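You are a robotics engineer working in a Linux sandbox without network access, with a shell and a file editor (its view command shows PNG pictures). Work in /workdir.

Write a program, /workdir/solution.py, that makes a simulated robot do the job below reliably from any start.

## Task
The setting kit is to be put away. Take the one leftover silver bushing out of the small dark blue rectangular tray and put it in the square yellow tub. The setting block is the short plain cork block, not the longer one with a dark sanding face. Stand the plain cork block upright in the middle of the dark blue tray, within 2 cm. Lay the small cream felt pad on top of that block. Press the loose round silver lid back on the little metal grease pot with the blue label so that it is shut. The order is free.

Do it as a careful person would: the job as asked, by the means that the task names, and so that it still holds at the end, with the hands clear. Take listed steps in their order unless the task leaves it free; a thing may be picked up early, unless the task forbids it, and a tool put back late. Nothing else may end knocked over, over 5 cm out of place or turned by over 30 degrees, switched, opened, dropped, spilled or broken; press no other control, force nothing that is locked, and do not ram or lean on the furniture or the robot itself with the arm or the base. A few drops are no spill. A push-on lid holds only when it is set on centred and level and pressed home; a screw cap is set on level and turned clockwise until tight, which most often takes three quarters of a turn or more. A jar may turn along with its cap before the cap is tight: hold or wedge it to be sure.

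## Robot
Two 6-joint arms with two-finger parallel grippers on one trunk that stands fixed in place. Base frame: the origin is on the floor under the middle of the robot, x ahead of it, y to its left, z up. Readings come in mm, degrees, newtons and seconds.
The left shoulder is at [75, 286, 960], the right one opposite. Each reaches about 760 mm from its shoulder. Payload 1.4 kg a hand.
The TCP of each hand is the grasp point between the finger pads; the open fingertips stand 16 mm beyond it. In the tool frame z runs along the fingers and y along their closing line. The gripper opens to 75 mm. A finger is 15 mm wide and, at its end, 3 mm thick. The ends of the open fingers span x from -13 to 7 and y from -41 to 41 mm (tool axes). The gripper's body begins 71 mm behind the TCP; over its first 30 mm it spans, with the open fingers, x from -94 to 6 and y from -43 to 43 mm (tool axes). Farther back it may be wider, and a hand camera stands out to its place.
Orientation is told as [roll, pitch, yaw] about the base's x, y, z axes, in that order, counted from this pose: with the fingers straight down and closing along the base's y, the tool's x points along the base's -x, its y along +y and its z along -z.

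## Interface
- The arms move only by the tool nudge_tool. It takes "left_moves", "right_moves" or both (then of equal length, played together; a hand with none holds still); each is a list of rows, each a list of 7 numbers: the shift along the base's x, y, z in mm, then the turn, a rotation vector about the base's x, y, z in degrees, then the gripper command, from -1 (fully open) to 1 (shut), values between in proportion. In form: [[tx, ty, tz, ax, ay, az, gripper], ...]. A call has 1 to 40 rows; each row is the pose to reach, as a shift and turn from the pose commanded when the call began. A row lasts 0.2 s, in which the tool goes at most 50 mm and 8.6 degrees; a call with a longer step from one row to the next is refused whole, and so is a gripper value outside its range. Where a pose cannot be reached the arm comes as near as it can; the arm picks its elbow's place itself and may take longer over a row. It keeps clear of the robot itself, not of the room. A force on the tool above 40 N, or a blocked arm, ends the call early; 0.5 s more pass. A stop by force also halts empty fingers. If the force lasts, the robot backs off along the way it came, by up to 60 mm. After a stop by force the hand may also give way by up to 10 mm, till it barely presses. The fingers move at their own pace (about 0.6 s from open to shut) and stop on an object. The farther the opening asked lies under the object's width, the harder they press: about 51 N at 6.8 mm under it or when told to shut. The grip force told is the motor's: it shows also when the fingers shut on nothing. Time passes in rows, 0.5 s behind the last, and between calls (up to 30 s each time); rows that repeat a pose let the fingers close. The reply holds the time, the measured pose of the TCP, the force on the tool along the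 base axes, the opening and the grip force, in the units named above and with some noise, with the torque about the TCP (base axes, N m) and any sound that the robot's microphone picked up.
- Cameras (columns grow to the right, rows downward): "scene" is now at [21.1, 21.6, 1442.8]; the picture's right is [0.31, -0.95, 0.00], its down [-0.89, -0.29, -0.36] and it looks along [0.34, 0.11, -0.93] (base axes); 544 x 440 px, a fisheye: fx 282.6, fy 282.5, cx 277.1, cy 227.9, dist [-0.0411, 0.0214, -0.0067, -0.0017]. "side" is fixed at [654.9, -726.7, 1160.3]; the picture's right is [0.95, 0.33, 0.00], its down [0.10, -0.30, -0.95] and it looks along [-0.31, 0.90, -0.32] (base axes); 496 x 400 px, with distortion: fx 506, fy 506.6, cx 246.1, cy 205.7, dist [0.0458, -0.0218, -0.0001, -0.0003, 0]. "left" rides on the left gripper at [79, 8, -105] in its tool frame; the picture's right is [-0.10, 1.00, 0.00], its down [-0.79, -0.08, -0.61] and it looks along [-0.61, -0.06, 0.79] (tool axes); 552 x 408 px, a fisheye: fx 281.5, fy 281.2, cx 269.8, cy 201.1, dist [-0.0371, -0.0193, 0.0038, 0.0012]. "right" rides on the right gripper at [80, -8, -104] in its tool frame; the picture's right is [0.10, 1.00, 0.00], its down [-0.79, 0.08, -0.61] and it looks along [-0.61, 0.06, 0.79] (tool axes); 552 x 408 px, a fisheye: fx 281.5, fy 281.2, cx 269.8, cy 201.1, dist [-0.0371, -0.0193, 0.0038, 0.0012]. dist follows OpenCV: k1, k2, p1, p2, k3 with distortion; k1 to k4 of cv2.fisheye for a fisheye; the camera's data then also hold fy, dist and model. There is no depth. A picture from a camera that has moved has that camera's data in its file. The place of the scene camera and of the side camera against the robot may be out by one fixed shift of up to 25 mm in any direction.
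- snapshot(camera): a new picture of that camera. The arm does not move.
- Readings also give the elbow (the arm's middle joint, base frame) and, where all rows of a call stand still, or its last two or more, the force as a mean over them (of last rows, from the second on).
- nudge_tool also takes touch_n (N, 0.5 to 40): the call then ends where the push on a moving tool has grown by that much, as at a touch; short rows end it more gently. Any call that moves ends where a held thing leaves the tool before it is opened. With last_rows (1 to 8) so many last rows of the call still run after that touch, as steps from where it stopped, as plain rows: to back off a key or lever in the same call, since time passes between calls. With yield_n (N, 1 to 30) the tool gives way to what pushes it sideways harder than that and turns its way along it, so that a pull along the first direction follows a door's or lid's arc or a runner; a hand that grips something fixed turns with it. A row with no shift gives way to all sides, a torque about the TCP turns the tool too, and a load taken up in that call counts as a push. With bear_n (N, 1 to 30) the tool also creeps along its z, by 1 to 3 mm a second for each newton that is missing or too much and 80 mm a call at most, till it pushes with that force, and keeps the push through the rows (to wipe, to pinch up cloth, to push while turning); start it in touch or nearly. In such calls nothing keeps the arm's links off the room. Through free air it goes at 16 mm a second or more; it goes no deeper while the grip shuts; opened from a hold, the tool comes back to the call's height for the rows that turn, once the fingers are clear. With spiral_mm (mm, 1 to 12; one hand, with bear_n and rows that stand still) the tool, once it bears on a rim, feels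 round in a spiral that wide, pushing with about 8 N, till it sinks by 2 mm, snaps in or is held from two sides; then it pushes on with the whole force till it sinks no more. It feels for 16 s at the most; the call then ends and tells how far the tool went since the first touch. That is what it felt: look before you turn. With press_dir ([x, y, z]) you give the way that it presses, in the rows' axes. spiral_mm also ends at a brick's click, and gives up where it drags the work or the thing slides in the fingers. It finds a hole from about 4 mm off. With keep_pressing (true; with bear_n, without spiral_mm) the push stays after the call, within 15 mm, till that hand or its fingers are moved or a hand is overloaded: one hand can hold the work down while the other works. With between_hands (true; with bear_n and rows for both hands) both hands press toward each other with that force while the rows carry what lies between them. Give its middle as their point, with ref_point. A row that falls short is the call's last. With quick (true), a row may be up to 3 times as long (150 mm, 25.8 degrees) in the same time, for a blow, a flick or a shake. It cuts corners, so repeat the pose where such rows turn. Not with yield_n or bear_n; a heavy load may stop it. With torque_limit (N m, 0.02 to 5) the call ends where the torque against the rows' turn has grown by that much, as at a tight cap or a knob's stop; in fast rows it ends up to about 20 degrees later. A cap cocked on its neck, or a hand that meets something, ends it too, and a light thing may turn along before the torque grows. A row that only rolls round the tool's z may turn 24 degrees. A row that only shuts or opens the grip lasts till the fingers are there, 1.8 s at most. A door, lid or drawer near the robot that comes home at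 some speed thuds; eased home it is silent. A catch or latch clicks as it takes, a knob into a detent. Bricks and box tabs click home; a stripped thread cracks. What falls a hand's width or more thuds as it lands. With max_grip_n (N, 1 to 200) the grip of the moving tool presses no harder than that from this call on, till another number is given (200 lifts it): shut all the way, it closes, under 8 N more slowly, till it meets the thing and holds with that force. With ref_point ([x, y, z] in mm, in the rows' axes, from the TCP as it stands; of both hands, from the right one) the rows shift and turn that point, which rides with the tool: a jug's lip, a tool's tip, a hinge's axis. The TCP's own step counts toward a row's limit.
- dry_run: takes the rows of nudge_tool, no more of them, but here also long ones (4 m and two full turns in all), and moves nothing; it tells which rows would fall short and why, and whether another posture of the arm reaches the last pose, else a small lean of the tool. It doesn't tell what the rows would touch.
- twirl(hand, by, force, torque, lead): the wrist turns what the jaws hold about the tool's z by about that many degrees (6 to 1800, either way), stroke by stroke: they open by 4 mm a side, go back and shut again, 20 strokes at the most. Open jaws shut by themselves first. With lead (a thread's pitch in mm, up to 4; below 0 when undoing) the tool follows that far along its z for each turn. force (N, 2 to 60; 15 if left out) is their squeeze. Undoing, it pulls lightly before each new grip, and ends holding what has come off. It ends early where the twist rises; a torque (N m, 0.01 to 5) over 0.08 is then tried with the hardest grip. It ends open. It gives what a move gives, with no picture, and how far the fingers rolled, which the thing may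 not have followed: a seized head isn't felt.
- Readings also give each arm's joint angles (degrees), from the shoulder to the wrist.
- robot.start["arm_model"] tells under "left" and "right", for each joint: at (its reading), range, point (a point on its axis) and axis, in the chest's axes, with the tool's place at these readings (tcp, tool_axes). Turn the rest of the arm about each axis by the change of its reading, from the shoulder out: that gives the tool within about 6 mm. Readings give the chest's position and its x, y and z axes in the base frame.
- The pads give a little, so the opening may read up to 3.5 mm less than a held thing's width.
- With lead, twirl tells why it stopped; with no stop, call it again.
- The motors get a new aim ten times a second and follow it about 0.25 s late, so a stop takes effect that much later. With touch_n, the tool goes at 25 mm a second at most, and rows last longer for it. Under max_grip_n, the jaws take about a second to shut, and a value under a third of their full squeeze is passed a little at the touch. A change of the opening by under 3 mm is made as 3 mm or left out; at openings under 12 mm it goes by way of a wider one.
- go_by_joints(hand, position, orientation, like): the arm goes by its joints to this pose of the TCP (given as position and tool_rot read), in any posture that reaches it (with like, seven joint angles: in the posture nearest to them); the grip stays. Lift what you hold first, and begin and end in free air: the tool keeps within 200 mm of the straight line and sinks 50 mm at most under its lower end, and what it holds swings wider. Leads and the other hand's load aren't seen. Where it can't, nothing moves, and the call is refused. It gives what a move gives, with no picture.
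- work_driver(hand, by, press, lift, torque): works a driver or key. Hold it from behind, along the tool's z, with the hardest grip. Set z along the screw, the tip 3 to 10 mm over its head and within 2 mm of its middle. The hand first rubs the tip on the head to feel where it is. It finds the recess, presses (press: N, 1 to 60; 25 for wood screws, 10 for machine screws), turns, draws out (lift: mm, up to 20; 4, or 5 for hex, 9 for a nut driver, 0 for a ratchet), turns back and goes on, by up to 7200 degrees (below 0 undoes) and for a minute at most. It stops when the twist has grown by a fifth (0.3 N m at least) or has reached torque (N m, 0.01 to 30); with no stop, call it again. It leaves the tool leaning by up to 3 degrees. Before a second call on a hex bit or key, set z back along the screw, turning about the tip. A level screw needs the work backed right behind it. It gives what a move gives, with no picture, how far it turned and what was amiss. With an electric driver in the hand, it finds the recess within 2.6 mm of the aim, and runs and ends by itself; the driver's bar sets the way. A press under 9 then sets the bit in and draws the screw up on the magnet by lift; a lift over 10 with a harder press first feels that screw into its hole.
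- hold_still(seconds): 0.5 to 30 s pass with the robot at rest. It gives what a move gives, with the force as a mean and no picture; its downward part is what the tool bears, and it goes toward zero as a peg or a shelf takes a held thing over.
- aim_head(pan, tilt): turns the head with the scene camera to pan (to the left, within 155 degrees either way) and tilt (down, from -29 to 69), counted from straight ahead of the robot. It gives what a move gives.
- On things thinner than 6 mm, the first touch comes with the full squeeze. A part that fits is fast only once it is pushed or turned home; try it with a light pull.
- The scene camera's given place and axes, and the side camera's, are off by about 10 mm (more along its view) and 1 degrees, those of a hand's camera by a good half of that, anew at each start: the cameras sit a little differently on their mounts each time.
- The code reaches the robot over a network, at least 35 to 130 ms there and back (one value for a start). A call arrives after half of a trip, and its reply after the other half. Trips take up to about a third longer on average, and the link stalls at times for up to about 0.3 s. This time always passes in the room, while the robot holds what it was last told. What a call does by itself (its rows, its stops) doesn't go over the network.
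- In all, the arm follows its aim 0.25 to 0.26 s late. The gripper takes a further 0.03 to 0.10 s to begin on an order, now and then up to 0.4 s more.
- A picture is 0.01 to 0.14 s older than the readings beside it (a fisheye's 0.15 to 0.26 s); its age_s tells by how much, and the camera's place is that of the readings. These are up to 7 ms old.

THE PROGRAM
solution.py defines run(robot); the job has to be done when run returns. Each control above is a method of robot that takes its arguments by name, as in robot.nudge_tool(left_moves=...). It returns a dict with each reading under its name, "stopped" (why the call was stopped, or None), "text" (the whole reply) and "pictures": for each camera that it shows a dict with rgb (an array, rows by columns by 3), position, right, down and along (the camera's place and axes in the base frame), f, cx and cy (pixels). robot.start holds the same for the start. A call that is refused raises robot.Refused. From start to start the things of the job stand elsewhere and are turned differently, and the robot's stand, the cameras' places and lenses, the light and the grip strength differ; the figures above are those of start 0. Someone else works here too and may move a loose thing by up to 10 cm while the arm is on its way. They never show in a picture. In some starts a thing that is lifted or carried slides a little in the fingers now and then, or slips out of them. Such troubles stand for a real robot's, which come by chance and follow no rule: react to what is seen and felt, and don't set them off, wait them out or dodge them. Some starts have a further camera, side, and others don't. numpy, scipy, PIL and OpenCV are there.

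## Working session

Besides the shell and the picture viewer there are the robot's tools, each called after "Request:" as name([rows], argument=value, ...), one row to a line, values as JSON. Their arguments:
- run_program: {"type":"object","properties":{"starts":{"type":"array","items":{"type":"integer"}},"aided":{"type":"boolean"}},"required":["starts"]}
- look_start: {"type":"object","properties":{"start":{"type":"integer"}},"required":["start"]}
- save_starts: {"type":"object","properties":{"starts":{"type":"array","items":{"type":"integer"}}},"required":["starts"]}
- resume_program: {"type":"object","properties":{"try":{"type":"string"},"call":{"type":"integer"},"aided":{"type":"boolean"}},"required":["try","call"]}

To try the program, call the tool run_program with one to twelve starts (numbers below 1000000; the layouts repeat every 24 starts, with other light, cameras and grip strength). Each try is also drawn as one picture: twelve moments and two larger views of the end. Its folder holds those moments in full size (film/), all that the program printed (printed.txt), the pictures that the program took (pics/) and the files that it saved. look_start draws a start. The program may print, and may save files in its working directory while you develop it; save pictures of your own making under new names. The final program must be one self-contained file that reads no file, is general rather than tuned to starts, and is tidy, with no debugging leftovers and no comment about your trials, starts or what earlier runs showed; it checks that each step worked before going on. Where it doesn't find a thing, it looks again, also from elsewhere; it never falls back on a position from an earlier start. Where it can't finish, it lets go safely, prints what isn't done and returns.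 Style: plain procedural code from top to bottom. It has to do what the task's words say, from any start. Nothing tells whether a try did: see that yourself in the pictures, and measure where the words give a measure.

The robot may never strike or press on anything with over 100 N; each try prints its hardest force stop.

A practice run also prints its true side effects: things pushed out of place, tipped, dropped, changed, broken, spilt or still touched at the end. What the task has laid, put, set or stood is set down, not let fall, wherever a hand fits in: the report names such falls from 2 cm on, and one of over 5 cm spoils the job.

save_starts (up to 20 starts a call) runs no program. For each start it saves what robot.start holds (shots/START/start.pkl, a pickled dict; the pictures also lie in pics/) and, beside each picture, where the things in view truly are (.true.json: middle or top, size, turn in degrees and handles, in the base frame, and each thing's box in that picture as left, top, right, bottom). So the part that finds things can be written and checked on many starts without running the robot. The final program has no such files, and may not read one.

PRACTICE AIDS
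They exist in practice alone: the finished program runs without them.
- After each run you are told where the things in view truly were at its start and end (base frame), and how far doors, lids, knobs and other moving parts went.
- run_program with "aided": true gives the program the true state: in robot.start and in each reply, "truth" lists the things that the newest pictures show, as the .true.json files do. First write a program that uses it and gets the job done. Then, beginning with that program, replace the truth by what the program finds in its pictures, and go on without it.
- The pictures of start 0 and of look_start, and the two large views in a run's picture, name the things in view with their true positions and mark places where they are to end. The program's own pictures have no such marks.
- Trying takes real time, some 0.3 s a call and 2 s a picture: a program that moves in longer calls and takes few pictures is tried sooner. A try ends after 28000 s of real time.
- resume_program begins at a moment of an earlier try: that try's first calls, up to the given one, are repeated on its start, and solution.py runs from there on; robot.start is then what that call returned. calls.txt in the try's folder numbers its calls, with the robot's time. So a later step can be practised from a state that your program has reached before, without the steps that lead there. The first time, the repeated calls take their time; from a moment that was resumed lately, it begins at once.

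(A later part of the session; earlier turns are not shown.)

```bash
cd /workdir; cat src/e_move.py src/f_look.py src/g_plan.py
```

```text
# ---------------------------------------------------------------- moving

def leaning(yaw, lean):
    """Tool axes: fingers down, leant away from the camera, and turned about the upright."""
    return turn("z", yaw) @ turn("y", -lean) @ FINGERS_DOWN


def azimuth(arm, point):
    return np.degrees(np.arctan2(*(point - arm["points"][0])[1::-1]))


def wrapped(degrees):
    return (degrees + 180) % 360 - 180


def twist_of(arm, pose):
    """How far the hand is turned from pointing along its arm."""
    return wrapped(yaw_of(pose @ frame(0, FINGERS_DOWN)) - azimuth(arm, pose[:3, 3]))


def aim_for(arm, goal):
    """The pose and joint angles to be read when the tool truly is at the goal, and the degrees to spare."""
    heading, twist = azimuth(arm, goal[:3, 3]), twist_of(arm, goal)
    aim, joints = goal, [-arm["side"] * heading, 55, 0, 65, 70, 90, arm["side"] * twist]
    joints, spare = inverse(arm, aim, joints)
    for _ in range(2 if spare > -20 else 0):
        aim = stepped(aim, step_between(true_pose(arm, joints, aim), goal))
        joints, spare = inverse(arm, aim, joints)
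    return aim, joints, spare


def eased(arm, aims, pace):
    """One pose a row through the aims, at most about pace mm a row, starting and ending gently."""
    poses, joints, marks = [arm["aim"], *aims], inverse(arm, arm["aim"], arm["joints"])[0], [0]
    steps = [step_between(start, end) for start, end in zip(poses, poses[1:])]
    for step, aim in zip(steps, aims):
        before, joints = joints, inverse(arm, aim, joints)[0]
        marks.append(marks[-1] + 1e-6 + max(np.linalg.norm(step[3:]), 6 * np.degrees(np.linalg.norm(step[:3])),
                                            7 * np.abs(joints - before)[:4].max()) / pace)
    count = int(1.6 * marks[-1]) + 3
    places = np.interp((1 - np.cos(np.linspace(0, np.pi, count + 1)[1:-1])) / 2 * marks[-1], marks, range(len(marks)))
    return [stepped(poses[int(place)], steps[int(place)] * (place % 1)) for place in places] + [aims[-1]] * 2


def send(arm, aims, pace=40, **options):
    """Aims at these poses (as read) in turn, with the opening asked. Tells whether all the rows ran.

    A hand that has lost its load stays where it is.
    """
    poses, grip = eased(arm, aims, pace), float(np.clip(1 - arm["opening"] / 37.5, -1, 1))
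    for first in range(0, len(poses), 40):
        if arm["load"] and not holding(arm):
            return False
        steps = [step_between(arm["aim"], pose) for pose in poses[first:first + 40]]
        rows = [[*map(float, step[3:]), *map(float, np.degrees(step[:3])), grip] for step in steps]
        reply = arm["robot"].nudge_tool(**{arm["hand"] + "_moves": rows}, **options)
        note(arm, reply)
        if reply["stopped"] or "out of reach" in reply["text"]:
            arm["aim"] = arm["tool"]
            return False
        arm["aim"] = stepped(arm["aim"], steps[-1])
    return True


def joint_lag(arm):
    """By how many degrees the joints trail their aim, and their turn and shift of the tool per degree."""
    rates = forward(arm, arm["joints"])[1] * np.radians(1)
    return np.linalg.solve(rates, step_between(arm["tool"], arm["aim"])), rates


def missed_by(arm, goal):
    step = step_between(hand_pose(arm), goal)
    return max(np.linalg.norm(step[3:]), 2 * np.degrees(np.linalg.norm(step[:3])) - 1)


def reach(arm, goal, within=3.0, pace=25, tries=5):
    """Goes straight to a true pose, leading each joint by its friction. Tells by how many mm it missed."""
    for attempt in range(tries):
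        if missed_by(arm, goal) < within:
            break
        step = step_between(hand_pose(arm), goal)
        lag, rates = joint_lag(arm)
        need = np.linalg.solve(rates, step)
        if attempt == 0:
            lag = np.clip(lag, -1.4 * FRICTION, 1.4 * FRICTION)
        lag += np.tanh(need / 0.25) * np.maximum(0, FRICTION - lag * np.sign(need))
        start = stepped(arm["tool"], rates @ lag)
        if not send(arm, [start, stepped(start, step)], pace if attempt == 0 else min(pace, 8)):
            break
    return missed_by(arm, goal)


def press(arm, newtons):
    """Bears straight down with about this force where the hand is, by the joints' springiness."""
    rates = forward(arm, arm["joints"])[1]
    aim = stepped(arm["tool"], rates @ (rates[5] * -newtons / 1000 / STIFFNESS))
    return send(arm, [aim], 8)


def grip(arm, opening, **options):
    arm["opening"] = opening
    return send(arm, [arm["aim"]], **options)


def finger_points(opening):
    edges = [line for lines in finger_edges(opening, np.arange(16, -71, -3.0)) for line in lines]
    return np.vstack(edges + [(edges[i] + edges[i + 2]) / 2 for i in (0, 3)])


def hand_points(opening):
    """Points on the fingers and their tips' way in, the gripper's body, the camera and its stalk, in tool axes."""
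    closing = np.vstack([finger_points(max(6, opening - less)) for less in (10, 20)])
    body = np.stack(np.meshgrid(np.linspace(-96, 8, 7), np.linspace(-45, 45, 6), [-71, -101]), -1).reshape(-1, 3)
    camera = [grid(1, 1, 3) * [16, 24, 16] + [x, 0, z] for x, z in ((79, -105), (45, -120), (20, -125))]
    return np.vstack([finger_points(opening), closing[closing[:, 2] > 6], body, *camera])


def clearance(things, points, but):
    """The least distance from the points to the things. The tray and the tub are only walls."""
    least = 99.0
    for name, pose in things.items():
        if name not in but:
            local, rings = (points - pose[:3, 3]) @ pose[:3, :3], np.array(SHAPES[name])
            length, width, radius = (np.interp(local[:, 2], rings[:, 3], rings[:, i]) for i in range(3))
            out = np.abs(local[:, :2]) - np.c_[length / 2 - radius, width / 2 - radius]
            beside = np.linalg.norm(np.maximum(out, 0), axis=1) + np.minimum(out.max(1), 0) - radius
            if name in ("tray", "tub"):
                beside = np.abs(beside + 1) - 1
            gaps = np.c_[beside, local[:, 2] - HEIGHTS[name]]
            least = min(least, np.min(np.linalg.norm(np.maximum(gaps, 0), axis=1) + np.minimum(gaps.max(1), 0)))
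    return least


def lift_for(arm, pose, height):
    """The shift upward that brings the hand and its load from this pose to above that height."""
    points = hand_points(arm["width"])
    if arm["load"]:
        points = np.vstack([points, carried(arm["held"], solid(arm["load"]))])
    return UP * max(0, height - carried(pose, points)[:, 2].min())


def swept(arm, goal):
    """Poses, each as read and true, on the way that the joints take to a true pose."""
    way = [(joints, forward(arm, joints)[0]) for joints in np.linspace(arm["joints"], aim_for(arm, goal)[1], 7)]
    return [(tool, true_pose(arm, joints, tool)) for joints, tool in way]


def swing(arm, goal, within):
    """Rises above all that stands near the way, swings over by the joints and comes down to a true pose."""
    way = swept(arm, goal)
    height = 35 + max([BENCH_Z + 15] + [pose[2, 3] + HEIGHTS[name] for name, pose in arm["things"].items()
                                        if min(apart(pose, at) for _, at in way) < 140])
    start, over = (shifted(pose, lift_for(arm, pose, height)) for pose in (hand_pose(arm), goal))
    if reach(arm, start, 10) > 15:
        return False
    if not send(arm, [shifted(tool, lift_for(arm, pose, height)) for tool, pose in swept(arm, over)[1:]]):
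        return False
    return reach(arm, over, 10) < 15 and reach(arm, goal, within) < within + 6


def park(arm):
    """Takes the hand out of the way, to the near corner on its own side."""
    rest = frame([270, 410 * arm["side"], 940], leaning(25 * arm["side"], 0))
    return apart(hand_pose(arm), rest) < 40 or swing(arm, rest, 15) or swing(arm, rest, 15)


def travel(arm, goal, within=4.0):
    return park(arm["other"]) and swing(arm, goal, within)


# ---------------------------------------------------------------- looking

def snap(arm):
    view = view_of(arm["robot"].snapshot(camera=arm["hand"])["pictures"][arm["hand"]])
    view.update(hand=arm["hand"], tool=arm["tool"], joints=arm["joints"], width=arm["width"])
    return view


def place_view(arm, view):
    """Masks the hand in a view and adds the view to the calibration."""
    hide_hand(view, view["pose"] @ np.linalg.inv(arm["mount"]), view["width"])
    return register(arm, view)


def look(arm, *wanted):
    """Takes a picture, and another if its grain fits no earlier one. Tells which things it shows."""
    for _ in range(2):
        view = snap(arm)
        shot = place_view(arm, view)
        view["pose"] = shot["pose"]
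        if shot["matched"]:
            break
        note(arm, arm["robot"].hold_still(seconds=1))
    if arm["load"]:
        view = without(view, {arm["load"]: hand_pose(arm) @ arm["held"]})
    return notice(view, arm["things"], wanted)


def survey_poses(arm):
    return [frame([x, y * arm["side"], z], leaning(yaw * arm["side"], lean)) for x, y, z, yaw, lean in SURVEY]


def survey(arm):
    """Views of the arm's side of the bench from several postures, each with its shot. They calibrate the arm."""
    views = [snap(arm) for pose in survey_poses(arm) if travel(arm, pose, 15)]
    mounts = [camera_mount(view, view["tool"]) for view in views]
    arm["mount"] = stepped(mounts[0], np.median([step_between(mounts[0], mount) for mount in mounts], axis=0))
    return [(view, place_view(arm, view)) for view in views]


def take_stock(arms):
    """Surveys the bench with both arms and notes where the things are."""
    taken, things = [pair for arm in arms for pair in survey(arm)], arms[0]["things"]
    join_hands(arms[0]["chart"])
    views = [dict(view, pose=shot["pose"]) for view, shot in taken]
    for name in COLOURS:
        pose = find(views, name, things)
        if pose is not None:
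            things[name] = pose


def look_round(arm, name, place):
    """Looks for a thing from above this place and from all round it. Tells whether it was found."""
    heading = azimuth(arm, place)
    for twist, ahead, aside in ((0, 0, 0), (55, 40, 0), (-55, 40, 0), (0, -80, 0), (0, 30, 110), (0, 30, -110), (0, 120, 0)):
        point = [*place[:2], 875] + turn("z", heading) @ [ahead, aside, 0]
        poses = [frame(point, leaning(heading + twist, lean)) for lean in (10, 25, 40)]
        pose = next((pose for pose in poses if aim_for(arm, shifted(pose, 20 * UP))[2] > 5), None)
        if pose is not None and travel(arm, shifted(pose, lift_for(arm, pose, 855)), 10) and name in look(arm, name):
            return True
    return False


def nearest(arms, pose):
    return min(arms, key=lambda arm: np.linalg.norm(pose[:3, 3] - arm["points"][0]))


def locate(arms, name):
    """Makes sure that a thing's pose is known, if need be by looking over the whole bench with these arms."""
    things = arms[0]["things"]
    if name == "bushing" and name not in things and locate(arms, "tray"):
        look_round(nearest(arms, things["tray"]), name, things["tray"][:3, 3])
    for arm in arms:
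        for pose in survey_poses(arm):
            if name not in things and travel(arm, shifted(pose, lift_for(arm, pose, 860)), 15):
                look(arm, name)
    return name in things


# ---------------------------------------------------------------- choosing hand and grasp

def backed(pose, rise):
    """The pose drawn up by so much, and back along the middle of the fingers' wedge where that leans."""
    lean = np.arccos(np.clip(-pose[2, 2], -1, 1))
    return shifted(pose, rise * (UP - np.r_[pose[:2, 2], 0] / (np.sin(lean) + 1e-9) * np.tan(max(0, lean - WEDGE / 2))))


def best_pose(arm, options, opening, but, gap):
    """Of (cost, pose) options, the cheapest one that is clear of the things and in reach, also when raised."""
    points, rated, best = hand_points(opening), [], (np.inf, None)
    for cost, pose in options:
        twist = twist_of(arm, pose)
        if abs(twist) < 110 and np.linalg.norm((pose[:3, 3] - arm["points"][0])[:2]) < 740:
            room = clearance(arm["things"], carried(pose, points), but)
            if room > gap:
                rated.append((cost + (twist / 70) ** 2 + (max(0, gap + 6 - room) / 2) ** 2, pose))
    for cost, pose in sorted(rated, key=lambda option: option[0]):
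        if cost >= best[0]:
            break
        spare = aim_for(arm, backed(pose, 885 - pose[2, 3]))[2]
        spare = min(spare, aim_for(arm, pose)[2]) if spare > 2 else spare
        cost += (max(0, 12 - spare) / 4) ** 2
        if spare > 2 and cost < best[0]:
            best = cost, pose
    return best


def grasps(name, pose):
    """Groups of (cost, tool pose) options; after any grasp of a group the thing can be set down alike."""
    groups = {}
    for lean in (10, 0, 20, 30, 40):
        for yaw in range(0, 360, 15 if name in ROUND else 90):
            axes = leaning(yaw_of(pose) + yaw, lean)
            lowest = min(axes[2] @ [x, 0, 16] for x in (FINGER[0, 1], FINGER_BACK))
            grasp = frame(pose[:3, 3] + [*-(axes @ GRASPS[name]["middle"])[:2], GRASPS[name]["tips"] - lowest], axes)
            cost = ((lean - 8) / 15) ** 2 + (0 if name in ROUND or yaw % 180 == 0 else GRASPS[name]["crosswise"])
            groups.setdefault({"bushing": 0, "lid": lean}.get(name, (lean, yaw)), []).append((cost, grasp))
    return groups.values()


def spots(things, name, held):
    """(cost, tool pose) options that set a thing, held like this, in its place."""
    target = things[TARGETS[name]]
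    if name == "bushing":
        return tub_spots(target)
    turns = {"lid": range(0, 360, 15), "block": [a + b for a in (0, 180) for b in (0, -9, 9, -18, 18)],
             "pad": range(0, 360, 15)}[name]
    return [(0 if name == "lid" else (wrapped(2 * yaw) / 40) ** 2,
             upright(target[:3, 3] + SEATS[name] * UP, yaw_of(target) + yaw) @ np.linalg.inv(held)) for yaw in turns]


def tub_spots(tub):
    """The finger wedge centred in the tub's mouth, as deep as may be, so that the bushing hardly falls."""
    options = []
    for lean in range(15, 65, 5):
        points = finger_points(14) @ leaning(0, lean).T
        lowest = points[:, 2].min()
        for depth in range(44, 19, -3):
            inside = points[points[:, 2] < lowest + depth + 4, 0]
            pose = frame([-(inside.min() + inside.max()) / 2, 0, HEIGHTS["tub"] - depth - lowest], leaning(0, lean))
            cost = ((46 - depth) / 5) ** 2 + ((lean - 22) / 25) ** 2
            options += [(cost, tub @ upright(0, side + yaw) @ pose) for side in (0, 90, 180, 270) for yaw in (0, 15, -15, 30, -30)]
    return options


def opening_for(name, held):
    return min(75, np.ptp(carried(held, ring(*SHAPES[name][-1]))[:, 1]) + 22)


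def best_spot(arm, name, held):
    options = spots(arm["things"], name, held)
    if name == "bushing":
        return best_pose(arm, options, 14, {name}, 3.5)
    return best_pose(arm, options, opening_for(name, held), {name, "block"} if name == "pad" else {name}, 2)


def plan(arms, name):
    """The arm and the thing's pose in its tool axes that suit both taking it and setting it down, or None."""
    pose, best, choice = arms[0]["things"][name], np.inf, None
    for arm in arms:
        for options in grasps(name, pose):
            opening = opening_for(name, np.linalg.inv(options[0][1]) @ pose)
            cost, grasp = best_pose(arm, options, opening, {name}, 2)
            if cost < best:
                held = np.linalg.inv(grasp) @ pose
                cost += best_spot(arm, name, held)[0]
                if cost < best:
                    best, choice = cost, (arm, held)
    return choice
```

```bash
cd /workdir; cat src/h_job.py src/z_dev.py; cat t_view.py t_replay.py ds.py
```

```text
# ---------------------------------------------------------------- taking and setting down

def near(pose, other, within):
    step = step_between(pose, other)
    return np.linalg.norm(step[3:]) < within and np.linalg.norm(step[:3]) < 0.2


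def stayed(arm, name, planned):
    """Tells whether a thing shows about where it was when the move was planned. If it doesn't show, seeks it."""
    things = arm["things"]
    if name in look(arm, name):
        return near(planned, things[name], 15)
    if not look_round(arm, name, planned[:3, 3]):
        del things[name]
    return False


def in_place(things, name, within):
    target = TARGETS[name]
    return name in things and target in things and np.linalg.norm(
        things[name][:3, 3] - things[target][:3, 3] - SEATS[name] * UP) < within


def withdraw(arm):
    goal = backed(hand_pose(arm), np.clip(890 - hand_pose(arm)[2, 3], 0, 65))
    return any(reach(arm, goal, 8, pace, 3) < 15 for pace in (15, 8, 8))


def let_go(arm, opening):
    """Opens the fingers and draws the hand back up, clear of what it held."""
    arm["load"] = None
    grip(arm, opening, max_grip_n=200)
    withdraw(arm)


def touch_down(arm, goal):
    """Comes down till the fingers or the load bear lightly. Tells whether that is where it should be."""
    reach(arm, shifted(goal, -UP), 1.0, 6, 1)
    press(arm, 5)
    press(arm, 1.5)
    return apart(hand_pose(arm), goal) < 8 and missed_by(arm, goal) < 16


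def take(arm, name, held):
    """Picks a thing up, checking on the way down that it is still there. Tells whether the fingers shut on it."""
    things, planned = arm["things"], arm["things"][name]
    clear, opening = HEIGHTS[name] - GRASPS[name]["tips"], opening_for(name, held)

    def grasp(rise):
        return shifted(things[name] @ np.linalg.inv(held), rise * UP)

    def as_planned():
        return stayed(arm, name, planned) and clearance(things, carried(grasp(0), hand_points(opening)), {name}) > 1.5

    arm["opening"] = opening
    if not travel(arm, grasp(60)) or not as_planned():
        return False
    if reach(arm, grasp(clear + 9), 2) > 6 or not as_planned():
        return False
    flat = GRASPS[name]["tips"] == 0
    if reach(arm, grasp(clear + 4), 2, 8) > 5 or reach(arm, grasp(3 if flat else 0), 1.0, 6, 4) > 4:
        return False
    if flat:
        touch_down(arm, grasp(0))
    grip(arm, 0, max_grip_n=GRASPS[name]["squeeze"])
    if not holding(arm) or arm["width"] > opening - 12:
        let_go(arm, opening)
        return False
    look(arm)
    arm.update({"load": name, "held": np.linalg.inv(hand_pose(arm)) @ things.pop(name), "taken at": hand_pose(arm)})
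    arm["held"][1, 3] = 0
    reach(arm, shifted(hand_pose(arm), 30 * UP), 8, 12)
    return True


def fetch(arms, name):
    """The arm that has taken the thing, or None. An arm that finds it elsewhere than expected follows it."""
    arm, things = None, arms[0]["things"]
    for _ in range(4):
        if not (locate(arms, TARGETS[name]) and locate(arms, name)):
            break
        choice = (arm and plan([arm], name)) or plan(arms, name)
        if choice is None:
            look_round(nearest(arms, things[name]), name, things.pop(name)[:3, 3])
            return None
        arm, held = choice
        if take(arm, name, held):
            return arm
    return None


def seat_lid(arm, goal):
    """Lowers the lid onto the pot and presses till it snaps home or tips away. Tells whether it snapped."""
    arm["snapped"] = False
    reach(arm, shifted(goal, 9 * UP), 0.7, 4, 6)
    reach(arm, shifted(goal, 2 * UP), 0.7, 3, 1)
    for force in (3, 5, 7, 9, 12, 15, 18, 21):
        if not arm["snapped"] and hand_pose(arm)[2, 3] > goal[2, 3] - 7:
            press(arm, force)
    press(arm, 1)
    return arm["snapped"]


def release(arm):
    let_go(arm, 14 if arm["load"] == "bushing" else opening_for(arm["load"], arm["held"]))


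def bring(arm, name):
    """Carries the load to just over its place. Gives the tool's pose for setting it down there, or None."""
    things, target = arm["things"], TARGETS[name]
    planned, spot = things[target], best_spot(arm, name, arm["held"])[1]

    def goal(rise):
        pose = things[target] @ np.linalg.inv(planned) @ spot
        return backed(pose, rise) if name == "bushing" else shifted(pose, rise * UP)

    if spot is None or not travel(arm, goal({"bushing": 75, "pad": 60}.get(name, 40))):
        return None
    if not holding(arm) or not stayed(arm, target, planned) or (name == "pad" and not in_place(things, "block", 30)):
        return None
    if reach(arm, goal(50 if name == "bushing" else 15), 2, 12) > 6 or not holding(arm):
        return None
    look(arm)
    return goal(0) if near(planned, things[target], 15) else None


def lower(arm, name, goal):
    """Lowers the load into its place. Tells whether it may be let go."""
    if name == "lid":
        return seat_lid(arm, goal)
    if name == "bushing":
        lowered = reach(arm, backed(goal, 15), 3, 8, 3) < 10 and reach(arm, goal, 3, 8, 3) < 12
        return lowered or (not holding(arm) and apart(hand_pose(arm), arm["things"]["tub"]) < 22)
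    return touch_down(arm, goal) and holding(arm)


def leave(arm, name):
    """Lets the load go in its place. Tells whether it has come to rest there."""
    things, pose = arm["things"], hand_pose(arm) @ arm["held"]
    release(arm)
    if name != "bushing":
        things[name] = upright([*pose[:2, 3], things[TARGETS[name]][2, 3] + SEATS[name]], yaw_of(pose))
    if name in ("block", "pad"):
        stayed(arm, name, things[name])
        return in_place(things, name, 14)
    return True


def give_up_load(arm):
    """Puts the load back where it was taken, and looks where it is now, or where it has fallen."""
    name = arm["load"]
    if holding(arm) and travel(arm, shifted(arm["taken at"], 30 * UP)):
        reach(arm, shifted(arm["taken at"], 12 * UP), 2, 8)
        touch_down(arm, arm["taken at"])
    place = hand_pose(arm)[:3, 3]
    release(arm)
    look_round(arm, name, place)


def attempt(arms, name):
    """One try at taking a thing and putting it in its place. Tells whether it is there."""
    arm = fetch(arms, name)
    if arm is None:
        return False
    for _ in range(4):
        goal = bring(arm, name) if holding(arm) and locate([arm], TARGETS[name]) else None
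        if goal is not None:
            if lower(arm, name, goal):
                return leave(arm, name)
            withdraw(arm)
            break
    give_up_load(arm)
    return False


def run(robot):
    arms = new_arms(robot)
    things, done, tries = arms[0]["things"], set(), dict.fromkeys(TARGETS, 0)
    take_stock(arms)
    while True:
        if not in_place(things, "block", 30) and "pad" not in done:
            done.discard("block")
        waiting = {"block": "bushing" in things and in_tray(things, things["bushing"][:3, 3]), "pad": "block" not in done}
        ready = [name for name in TARGETS if name not in done and tries[name] < 5 and not waiting.get(name)]
        if not ready:
            break
        tries[ready[0]] += 1
        if attempt(arms, ready[0]):
            done.add(ready[0])
    for arm in arms:
        park(arm)
    for name in TARGETS:
        if name not in done:
            print(f"not done: the {name} is not in its place at the {TARGETS[name]}")
# ================================================================ development harness
import pickle, time, traceback
np.set_printoptions(precision=1, suppress=True, linewidth=200)
NM = {'tray': 'bit tray', 'tub': 'parts tub', 'block': 'plain cork block', 'pad': 'felt pad', 'pot': 'grease pot',
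      'lid': 'lid', 'bushing': 'tuner bushing', 'sanding block': 'sanding block'}
DEV = {'truth': {}, 'log': [], 'n': 0}
ARMS = []
DROP = [] # DROP


def TRUTH():
    out = {}
    for n, k in NM.items():
        t = DEV['truth'].get(k)
        if t:
            out[n] = upright([*t['centre'][:2], t['foot_top_z'][0]], t['yaw'] + {'block': 90, 'pad': -4.5}.get(n, 0))
    return out


def ERR(arm, goal):
    return step_between(goal, hand_pose(arm)) * [57.3, 57.3, 57.3, 1, 1, 1]


def FORCE(arm):
    return np.array(DEV['log'][-1][2].get(arm['hand'] + '_ft_force'))


def SOUND(arm):
    return [l for l in DEV['log'][-1][2]['text'].split('\n') if not l.startswith(('time', 'left', 'right', 'chest', 'head', 'truth', 'stops so far'))]


class Proxy:
    def __init__(self, robot):
        self.robot, self.start, self.Refused = robot, robot.start, robot.Refused
        self.keep('start', {}, robot.start)

    def keep(self, name, args, reply):
        for t in reply.get('truth') or []:
            DEV['truth'][t['name']] = t
        light = {k: v for k, v in reply.items() if k != 'pictures'}
        light['pictures'] = {c: {k: v for k, v in p.items() if k != 'rgb'} for c, p in (reply.get('pictures') or {}).items()}
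        DEV['log'].append((name, args, light, [(a['load'], a.get('held'), a['opening']) for a in ARMS[::-1]]))
        if reply.get('stopped'):
            print('  STOP', len(DEV['log']) - 1, reply['stopped'])
        if reply.get('heard'):
            print('heard', reply['heard'], len(DEV['log']) - 1, end='; ')

    def __getattr__(self, name):
        def call(**args):
            key = [k for k in args if k.endswith('_moves')]
            load = [a['load'] for a in ARMS if a['load']]
            if key and load and load[0] in DROP and np.linalg.norm(args[key[0]][-1][:2]) > 50:
                DROP.remove(load[0])
                rows = args[key[0]]
                cut = int(np.random.default_rng().uniform(0.15, 0.6) * len(rows))
                rows = rows[:cut] + [r[:6] + [0.5 if load[0] == 'bushing' else -0.6] for r in rows[cut:cut + 3]]
                rows += [rows[-1][:6] + [1.0]] * 8
                reply = dict(self.robot.nudge_tool(**{key[0]: rows}), stopped='emulated slip of ' + load[0])
            else:
                reply = getattr(self.robot, name)(**args)
            self.keep(name, args, reply)
            return reply
        return call


_run, _snap, _new_arm, _reach, _press, _look, _take, _put, _grip, _register, _leave = run, snap, new_arm, reach, press, look, take, bring, grip, register, leave
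TRACE = []


def T(*a):
    TRACE.append(f"{len(DEV['log']) - 1:4d} " + ' '.join(str(x) for x in a))


def new_arm(*a):
    ARMS.append(_new_arm(*a))
    return ARMS[-1]


def snap(arm):
    view = _snap(arm)
    view['call'] = len(DEV['log']) - 1
    view['load'], view['held'], view['things'] = arm['load'], arm.get('held'), dict(arm['things'])
    return view


def reach(arm, goal, *a):
    n = len(DEV['log'])
    r = _reach(arm, goal, *a)
    DEV['goal'] = goal
    if len(DEV['log']) > n:
        T('   reach', a, goal[:3, 3].round(), 'calls', len(DEV['log']) - n, 'err', ERR(arm, goal), 'F', FORCE(arm), 'w', arm['width'], SOUND(arm) or '')
    return r


def press(arm, f):
    r = _press(arm, f)
    T('   press', f, 'err', ERR(arm, DEV['goal']), 'F', FORCE(arm), SOUND(arm) or '')
    return r


def grip(arm, o, **k):
    r = _grip(arm, o, **k)
    T('   grip', round(o), 'w', arm['width'], 'err', ERR(arm, DEV['goal']), SOUND(arm) or '')
    return r


def look(arm, *w):
    before = dict(arm['things'])
    r = _look(arm, *w)
    T('   look', w, sorted(r), {n: step_between(before[n], p)[3:] for n, p in arm['things'].items() if n in before and np.abs(before[n] - p).max() > 2} or '')
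    return r


def register(arm, view):
    shot = _register(arm, view)
    shot.update({k: view[k] for k in ('call', 'width', 'tool', 'load', 'held', 'things')})
    if not shot['matched'] and arm['chart']['joined']:
        T('   unmatched')
    if view['load']:
        local = dict(view, pose=arm["mount"])
        held = coarse_fit(local, arm["load"], arm["held"], grid(6, 1)[:, [0, 2, 1]], [0])
        r = fine_fit(local, arm["load"], held, [0.3, 8, 0.3, 4, 0.5, 4])
        T('   load', step_between(arm['held'], r['pose']) * [57, 57, 57, 1, 1, 1], 'support %.2f shown %.2f miss %.2f' % (r['support'], r['shown'], r['miss']))
    return shot


_lower = lower


def lower(arm, name, goal):
    r = _lower(arm, name, goal)
    if not r:
        print('lower failed', name, len(DEV['log']), end='; ')
    return r


def leave(arm, name):
    r = _leave(arm, name)
    T('LEFT', name, r)
    if not r:
        print('leave failed', name, len(DEV['log']), end='; ')
    return r


_look_round = look_round


def look_round(arm, name, place):
    T('ROUND', name, place)
    r = _look_round(arm, name, place)
    print('round', name, r, len(DEV['log']), end='; ')
    return r


def take(arm, name, held):
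    T('TAKE', name, arm['hand'])
    r = _take(arm, name, held)
    if not r:
        print('take failed', name, len(DEV['log']), end='; ')
    return r


def bring(arm, name):
    T('PUT', name)
    r = _put(arm, name)
    if r is None:
        print('put failed', name, len(DEV['log']), end='; ')
    return r


def run(robot):
    t0 = time.process_time()
    try:
        _run(Proxy(robot))
    except Exception:
        traceback.print_exc(file=__import__('sys').stdout)
    views = {a['hand']: {'mount': a['mount'], 'views': [{k: v[k] for k in ('pose', 'call', 'width', 'tool', 'joints', 'load', 'held', 'things')} for v in a['chart']['shots'] if v['hand'] == a['hand']]} for a in ARMS}
    pickle.dump({'log': DEV['log'], 'views': views}, open('log.pkl', 'wb'))
    open('trace.txt', 'w').write('\n'.join(TRACE) + '\n')
    print('calls', len(DEV['log']), 'pictures', len(ARMS[0]['chart']['shots']), 'cpu', round(time.process_time() - t0), 'MB', __import__('resource').getrusage(0).ru_maxrss // 1024, 'snap', sum('snap' in l[2]['text'].replace('snapshot', '') for l in DEV['log']))
import sys,lib
from ds import *
ims=[]
for a in sys.argv[1:]:
    run,c,*w=a.split(':');v=load(run,[int(c)])[0];things=dict(v['things'])
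    u=without(v,{v['load']:v['pose']@np.linalg.inv(v['mount'])@v['held']}) if v['load'] else v
    seen=notice(u,things,w);im=bright(v['rgb'])
    for n in things: draw(im,v,n,things[n],(0,255,0) if n in seen else (0,0,255))
    print(a,v['hand'],{n:(things[n][:3,3].round().tolist(),round(float(rating(without(u,hiding(u,things,n)),n,things[n])),2)) for n in seen})
    ims.append(label(im,a))
mont(ims,2)
import sys,time,types,lib
from ds import *
def replay(run,upto=999,each=None):
    D=pickle.load(open(f'runs/{run}/log.pkl','rb'));calls=[c for c in sorted(v['call'] for h in D['views'].values() for v in h['views']) if c<=upto]
    V=load(run,calls);arms={a['hand']:a for a in new_arms(types.SimpleNamespace(start=D['log'][0][2]))};chart=arms['left']['chart']
    for k,v in enumerate(V):
        a=arms[v['hand']];a['mount']=v['mount']
        if k==12: join_hands(chart)
        v['logged']=v['pose'];v['pred']=true_pose(a,v['joints'],v['tool'])@a['mount'];v['shot']=register(a,v);v['pose']=v['first']=v['shot']['pose']
        v['nm']=[len(m[0]) for p,m in chart['matches'].items() if p[1]==k]
        if each and k>=12: each(v)
    for v in V: v['pose']=v['shot']['pose']
    return V,arms
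if __name__=='__main__':
    def each(v):
        o={}
        for n in('tray','tub','pot','pad','block'):
            if n in v['fresh'] and n!=v['load'] and in_sight(v,n,v['truth'][n]):
                p=track(v,n,coarse_fit(v,n,v['truth'][n],grid(35,2.5),[0]),3)
                if rating(v,n,p)>.75: o[n]=(p[:2,3]-v['truth'][n][:2,3]).round().astype(int).tolist()
        print(v['call'],v['hand'][0],v['joints'][JOINTS].round().astype(int),'pred',(step_between(v['pred'],v['pose'])*[57,57,57,1,1,1]).round(1),v['nm'],o)
    replay(sys.argv[1],int(sys.argv[2]),lambda v:v['call']>=int(sys.argv[3]) and each(v))
import pickle,glob,json,types,os,numpy as np,cv2
from lib import *
np.set_printoptions(precision=2,suppress=True,linewidth=200)
NM={'tray':'bit tray','tub':'parts tub','block':'plain cork block','pad':'felt pad','pot':'grease pot','lid':'lid','bushing':'tuner bushing','sanding block':'sanding block'}
def tp(t,n): return upright([*t['centre'][:2],t['foot_top_z'][0]],t['yaw']+{'block':90,'pad':-4.5}.get(n,0))
def load(run,calls=None):
    """views of a run in order, with calibrated poses and the truth known at that time"""
    run=run if run.startswith('runs') else 'runs/'+run
    D=pickle.load(open(run+'/log.pkl','rb'));L=D['log']
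    snaps=[i for i,l in enumerate(L) if l[0]=='snapshot']
    fs=[f for f in sorted(glob.glob(run+'/pics/*.png')) if not f.split('/')[-1].startswith('000')]
    assert len(fs)==len(snaps),(len(fs),len(snaps))
    V={v['call']:(h,v) for h in D['views'] for v in D['views'][h]['views']};T={};out=[];age={}
    fmap=dict(zip(snaps,fs))
    for i,l in enumerate(L):
        for t in l[2].get('truth') or []: T[t['name']]=t;age[t['name']]=i
        if i in V and (calls is None or i in calls):
            h,v=V[i];pic=dict(l[2]['pictures'][h],rgb=cv2.imread(fmap[i])[...,::-1]);view=view_of(pic);mount=D['views'][h]['mount']
            view['bare']=view['free'].copy()
            hide_hand(view,view['pose']@np.linalg.inv(mount),v['width'])
            view.update(v,hand=h,mount=mount,rgb=pic['rgb'],run=run[5:],truth={n:tp(T[k],n) for n,k in NM.items() if k in T},raw={n:T[k] for n,k in NM.items() if k in T},fresh={n for n,k in NM.items() if age.get(k)==i})
            out.append(view)
    return out
def bright(rgb):
    g=np.percentile(rgb[...,0],80);return np.uint8(np.clip(rgb[...,::-1]*(190/g),0,255))
def draw(im,view,name,pose,col=(0,255,0),k=1):
    for p in edge_pixels(view,name,pose)[1]: cv2.circle(im,(int(round((p[0]+.5)*k-.5)),int(round((p[1]+.5)*k-.5))),1 if k>1 else 0,col,-1)
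def mont(ims,cols,path='/tmp/m.png'):
    ims=list(ims)
    while len(ims)%cols: ims.append(ims[0]*0)
    cv2.imwrite(path,np.vstack([np.hstack(ims[i:i+cols]) for i in range(0,len(ims),cols)]))
def label(im,s): return cv2.putText(im,s,(3,12),0,.42,(0,255,0))
def gauge(V):
    """moves each view's truth into the arm's calibrated frame"""
    for h in('left','right'):
        P=[]
        for v in V:
            if v['hand']!=h: continue
            for n in('tray','tub','pot','pad','lid'):
                if n in v['fresh'] and n!=v['load'] and np.linalg.norm(v['pose'][:3,3]-v['truth'][n][:3,3])<330 and abs(v['truth'][n][2,3]-760)<1.5:
                    p=coarse_fit(v,n,v['truth'][n],grid(18,2),[0]);f=fine_fit(v,n,p,[0,0,0 if n in ROUND else 10,10,10,0])
                    if f['support']>.75 and f['shown']>.7: P.append((v['truth'][n][:2,3],f['pose'][:2,3]))
        if not P: continue
        a,b=map(np.array,zip(*P));w=np.ones(len(a));c=a.mean(0)
        A=np.zeros((len(a),2,4));A[:,0,0]=A[:,1,1]=1;A[:,0,2]=-(a-c)[:,1];A[:,1,2]=(a-c)[:,0];A[:,:,3]=a-c
        for it in range(8):
            N=np.einsum('n,nij,nik->jk',w,A,A)+np.diag([0,0,300,3000]);x=np.linalg.solve(N,np.einsum('n,nij,ni->j',w,A,b-a));r=np.linalg.norm(A@x-(b-a),axis=1);w=1/(1+(r/1.5)**2)
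        for v in V:
            if v['hand']==h:
                v['gt']={}
                for n,p in v['truth'].items():
                    d=p[:2,3]-c;v['gt'][n]=frame(p[:3,3]+[x[0]-d[1]*x[2]+d[0]*x[3],x[1]+d[0]*x[2]+d[1]*x[3],0],turn('z',np.degrees(x[2]))@p[:3,:3])
        print(V[0]['run'],h,len(a),x[:2],'rot %.2f scale %.3f'%(np.degrees(x[2]),x[3]),'res %.1f'%np.median(r))
def build(run):
    f=f'/tmp/ds/{run}.pkl'
    if not os.path.exists(f):
        V=load(run);gauge(V);os.makedirs('/tmp/ds',exist_ok=True)
        pickle.dump({v['call']:v.get('gt') for v in V},open(f,'wb'))
def data(run,calls=None):
    build(run);G=pickle.load(open(f'/tmp/ds/{run}.pkl','rb'));V=load(run,calls)
    for v in V: v['gt']=G[v['call']]
    return V
def shots(starts):
    from tools_truth import truth
    C=pickle.load(open('truecams.pkl','rb'));out=[]
    for s in starts:
        st=pickle.load(open(f'shots/{s}/start.pkl','rb'));T={}
        for k in range(s%24,80,24): T.update(truth(k))
        for h in('left','right'):
            pic=st['pictures'][h];v=view_of(pic);c,used=C[s,h];tool=read_pose(st,h);hide_hand(v,tool,72);hide_hand(v,tool,84)
            if len(used)<3: continue
            v.update(pose=frame(c['t'],c['R']),rgb=pic['rgb'],load=None,hand=h,run=f's{s}',call=0,gt={n:tp(T[k],n) for n,k in NM.items() if k in T},fresh=set(NM))
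            out.append(v)
    return out
```

```bash
cd /workdir; cat src/c_cal.py
```

```text
# ---------------------------------------------------------------- where the hands truly are

BENCH = np.float32(np.stack(np.meshgrid(np.arange(220, 820), np.arange(-560, 480), [BENCH_Z], indexing="ij"), -1)[:, :, 0])


def read_pose(reading, hand):
    return frame(reading[hand + "_position"], turn("xyz", reading[hand + "_tool_rot"]) @ FINGERS_DOWN)


def camera_mount(view, tool):
    """The camera's true pose in tool axes, from the open fingers in its picture."""
    local = dict(view, pose=np.linalg.inv(tool) @ view["pose"])
    fingers = coarse_fit(local, "fingers", np.eye(4), grid(16, 2, 3), [0])
    fingers = coarse_fit(local, "fingers", fingers, grid(5, 1, 3), [0])
    fit = fine_fit(local, "fingers", fingers, [0.4, 0.4, 0.4, 8, 8, 8])
    return np.linalg.inv(fit["pose"]) @ local["pose"]


def error_terms(arm, joints, tool):
    """How joint offsets, sag, a wrong mount and a shift of the arm would turn and move the camera in this posture."""
    rates = forward(arm, joints)[1] * np.radians(1)
    lever = (tool @ arm["mount"])[:3, 3] - tool[:3, 3]
    twists = np.vstack([rates[:3], rates[3:] + np.cross(rates[:3].T, lever).T])
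    offsets = (twists - arm["drift at home"]) * [0.7, 0.7, 1, 4, 2.5, 2.5]
    mount = np.kron(np.diag([np.radians(0.4), 2.0]), tool[:3, :3])
    return {"hand": arm["hand"], "joints": np.array(joints), "twists": twists,
            "terms": np.c_[offsets, twists * np.abs(rates[5]) / 10, mount, 4 * np.eye(6)[:, 3:]]}


def kinship(one, other):
    """The prior covariance between the camera's errors in two postures."""
    if one["hand"] != other["hand"]:
        return np.zeros((6, 6))
    near = np.exp(-np.sum((one["joints"] - other["joints"]) ** 2) / (2 * 35 ** 2))
    shared = one["terms"] @ other["terms"].T + 0.3 ** 2 * near * one["twists"] @ other["twists"].T
    if one is other:
        shared += 0.12 ** 2 * one["twists"] @ one["twists"].T + np.diag([0.001] * 3 + [0.3] * 3) ** 2
    return shared


def true_pose(arm, joints, tool):
    """Where the tool truly is when it is read at this pose and these joint angles."""
    here = error_terms(arm, joints, tool)
    error = sum((kinship(here, shot) @ shot["pull"] for shot in arm["chart"]["shots"]), np.zeros(6))
    return stepped(tool @ arm["mount"], error) @ np.linalg.inv(arm["mount"])


def bench_pixels(view):
    coarse = np.float32(project(view, BENCH[::4, ::4]))
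    return cv2.warpAffine(coarse, np.array([[4.0, 0, 0], [0, 4.0, 0]]), BENCH.shape[1::-1], borderMode=cv2.BORDER_REPLICATE)


def bare_wood(view):
    """All that the calibration keeps of a view: where it shows bare wood, and how bright that is."""
    bright, green, blue = cv2.split(blur(view["colour"], 1))
    wood = (green < -0.07) & (blue < -0.12) & (green - blue < 0.22) & (bright > -0.9) & (view["free"] > 0)
    return {"lens": view["lens"], "bare": cv2.erode(np.uint8(wood), np.ones((5, 5))),
            "bright": np.float16(view["colour"][..., 0])}


def flatten_grain(shot):
    """Lays the bare wood of a shot out flat, one pixel to the mm, and keeps only its grain."""
    pixels, eye = bench_pixels(shot), shot["pose"][:3, 3]
    wood = np.float32(sample(np.float32(shot["bare"]), pixels) > 0.99)
    wood *= (BENCH[..., 0] - eye[0]) ** 2 + (BENCH[..., 1] - eye[1]) ** 2 < (1.9 * (eye[2] - BENCH_Z)) ** 2
    bright = sample(np.float32(shot["bright"]), pixels) * wood
    fine, broad = (blur(bright, sigma) / (blur(wood, sigma) + 1e-4) for sigma in (1, 5))
    shot.update(grain=np.int8(np.round(800 * np.clip(fine - broad, -0.15, 0.15) * wood)), wood=wood > 0, laid=shot["pose"])


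def match_grain(one, other, reach):
    """Patches of grain found in both shots: their rays in the first, and weighted cross axes in the second."""
    (rx, ry), hx, hy, rays, crosses = reach, 24, 14, [], []
    shared = cv2.blur(np.float32(one["wood"] & other["wood"]), (2 * hy + 1, 2 * hx + 1))
    for i in range(hx + rx, len(BENCH) - hx - rx, hx):
        for j in range(hy + ry, BENCH.shape[1] - hy - ry, 2 * hy):
            patch = np.float32(one["grain"][i - hx:i + hx + 1, j - hy:j + hy + 1])
            if shared[i, j] < 0.85 or patch.std() < 6.4:
                continue
            area = np.float32(other["grain"][i - hx - rx:i + hx + rx + 1, j - hy - ry:j + hy + ry + 1])
            likeness = cv2.matchTemplate(area, patch, cv2.TM_CCOEFF_NORMED)
            u, v = np.unravel_index(likeness.argmax(), likeness.shape)
            if likeness[u, v] < 0.75 or not (2 <= u <= 2 * rx - 2 and 2 <= v <= 2 * ry - 2):
                continue
            rows, steps = likeness[u - 2:u + 3], np.arange(-2, 3)
            top = rows[:, v - 1:v + 2].argmax(1) + v - 1
            left, middle, right = (rows[steps + 2, top + k] for k in (-1, 0, 1))
            bend = np.maximum(2 * middle - left - right, 1e-4)
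            side = (right - left) / (2 * bend)
            crest, course = np.polyfit(steps, middle + bend * side ** 2 / 2, 2), np.polyfit(steps, top + side, 1)
            if crest[0] > -1e-5:
                continue
            ahead, noise = np.clip(-crest[1] / (2 * crest[0]), -2, 2), (1.01 - middle[2]) / 30
            sx, sy = np.sqrt(noise / (-2 * crest[0]) + 0.1), np.sqrt(noise / bend[2] + 0.01)
            ray = BENCH[i, j] + [u + ahead - rx, np.polyval(course, ahead) - ry, 0] - other["laid"][:3, 3]
            cross = np.array([[1 / sx, 0], [-course[0] / sy, 1 / sy]]) @ np.c_[np.eye(2), -ray[:2] / ray[2]]
            rays.append((BENCH[i, j] - one["laid"][:3, 3]) @ one["laid"][:3, :3])
            crosses.append(cross @ other["laid"][:3, :3] * np.linalg.norm(ray))
    return np.array(rays), np.array(crosses)


def adjust(chart, tolerances):
    """Finds the errors of all the shots that best fit the grain matches and the prior."""
    shots, prior = chart["shots"], np.linalg.inv(chart["kinship"])
    errors = np.concatenate([shot["error"] for shot in shots])
    for tolerance in tolerances:
        normal, slope = prior.copy(), -prior @ errors
        for (a, b), (rays, crosses) in chart["matches"].items():
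            first, second = shots[a]["pose"], shots[b]["pose"]
            reach = rays @ first[:3, :3].T
            reach *= (BENCH_Z - first[2, 3]) / reach[:, 2:]
            sight = first[:3, 3] + reach - second[:3, 3]
            length = np.linalg.norm(sight, axis=1)[:, None, None]
            across = crosses @ second[:3, :3].T / length
            miss = across @ sight[..., None]
            across -= miss * sight[:, None] / length ** 2
            slide = across @ (np.eye(3) - (reach / reach[:, 2:])[..., None] * UP)
            rates = np.concatenate([-slide @ skew(reach), slide, across @ skew(sight), -across], 2).reshape(-1, 12)
            weight = np.repeat(1 / (3 + 3 * np.sum(miss ** 2, (1, 2)) / tolerance ** 2), 2)
            both = np.r_[6 * a:6 * a + 6, 6 * b:6 * b + 6]
            normal[np.ix_(both, both)] += rates.T * weight @ rates
            slope[both] -= rates.T @ (weight * miss.ravel())
        errors += np.linalg.solve(normal, slope)
        for shot, error, pull in zip(shots, errors.reshape(-1, 6), (prior @ errors).reshape(-1, 6)):
            shot.update(error=error.copy(), pull=pull, pose=stepped(shot["as read"], error))


def partners(shots, shot, hand):
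    """The numbers of this hand's other shots that share wood with the shot, from the most to the least."""
    overlaps = {i: np.sum(other["wood"][::4, ::4] & shot["wood"][::4, ::4]) for i, other in enumerate(shots)
                if other["hand"] == hand and other is not shot}
    return [i for i in sorted(overlaps, key=overlaps.get, reverse=True) if overlaps[i] > 300]


def link(chart, pairs, reach, tolerances=(16, 8, 4, 2, 2, 2)):
    """Matches the grain in these pairs of shots, within so many mm, and adjusts the chart to it."""
    for pair in pairs:
        shots = [chart["shots"][i] for i in pair]
        for shot in shots:
            if np.abs(step_between(shot["laid"], shot["pose"]) * [250, 250, 250, 1, 1, 1]).max() > 1.5:
                flatten_grain(shot)
        rays, crosses = match_grain(*shots, reach)
        chart["matches"].pop(pair, None)
        if len(rays) > 3:
            chart["matches"][pair] = rays, crosses
    adjust(chart, tolerances)


def register(arm, view):
    """Adds a shot of the bench, from a view, to the chart. The shot comes to hold the view's true pose."""
    chart, joints, tool = arm["chart"], view["joints"], view["tool"]
    shots, count = chart["shots"], len(chart["shots"])
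    shot = {**bare_wood(view), **error_terms(arm, joints, tool), "as read": tool @ arm["mount"],
            "pose": true_pose(arm, joints, tool) @ arm["mount"]}
    shot["error"] = step_between(shot["as read"], shot["pose"])
    shots.append(shot)
    row = np.hstack([kinship(shot, other) for other in shots])
    chart["kinship"] = np.block([[chart["kinship"], row[:, :-6].T], [row]])
    flatten_grain(shot)
    for reach in ((8, 6),) if chart["joined"] else ((16, 14), (8, 4)):
        own = partners(shots, shot, arm["hand"])
        others = partners(shots, shot, arm["other"]["hand"])[:1] if chart["joined"] else []
        link(chart, [(i, count) for i in {*own[:2], *own[2::3][:2], *{count - 1} & {*own}, *others}], reach)
    shot["matched"] = any(pair[1] == count for pair in chart["matches"])
    return shot


def join_hands(chart):
    """Brings the two hands' shots into one frame by the grain that both have seen."""
    shots = chart["shots"]
    pairs = [(i, j) for j, shot in enumerate(shots) if shot["hand"] == "left" for i in partners(shots, shot, "right")[:2]]
    link(chart, pairs, (32, 32), (400, 200, 100, 50, 25, 12, 6, 3))
    link(chart, pairs, (8, 6))
    chart["joined"] = True


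def new_arm(robot, hand, chart, things):
    """All that is known of one arm. Both arms share the chart of the bench and the things' poses."""
    model = robot.start["arm_model"][hand]
    axes = np.array(model["axis"])[JOINTS]
    arm = {"robot": robot, "hand": hand, "side": 1 if hand == "left" else -1, "chart": chart, "things": things,
           "chest": np.array(robot.start["chest position"]), "home joints": np.array(model["at"]),
           "home": frame(model["tcp"], Rotation.from_matrix(np.array(model["tool_axes"]).T).as_matrix()),
           "axes": axes / np.linalg.norm(axes, axis=1, keepdims=True), "points": np.array(model["point"])[JOINTS],
           "ends": np.array(model["range"])[JOINTS], "mount": np.eye(4), "opening": 75, "load": None, "snapped": False}
    arm["ends"][2, 0] = LEAST_BEND
    arm["drift at home"] = forward(arm, model["at"])[1] * np.radians(1) * np.c_[[0, 0, 0, 1, 1, 1]]
    note(arm, robot.start)
    arm["aim"] = arm["tool"]
    return arm


def new_arms(robot):
    chart, things = {"shots": [], "matches": {}, "kinship": np.zeros((0, 0)), "joined": False}, {}
    right, left = (new_arm(robot, hand, chart, things) for hand in ("right", "left"))
    right["other"], left["other"] = left, right
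    return [right, left]


def note(arm, reply):
    hand = arm["hand"]
    arm.update(tool=read_pose(reply, hand), joints=np.array(reply[hand + "_joint angles"]),
               width=reply[hand + "_gripper_width"], snapped=arm["snapped"] or "snap" in str(reply.get("heard")))


def hand_pose(arm):
    return true_pose(arm, arm["joints"], arm["tool"])


def holding(arm):
    return arm["width"] > 3
```

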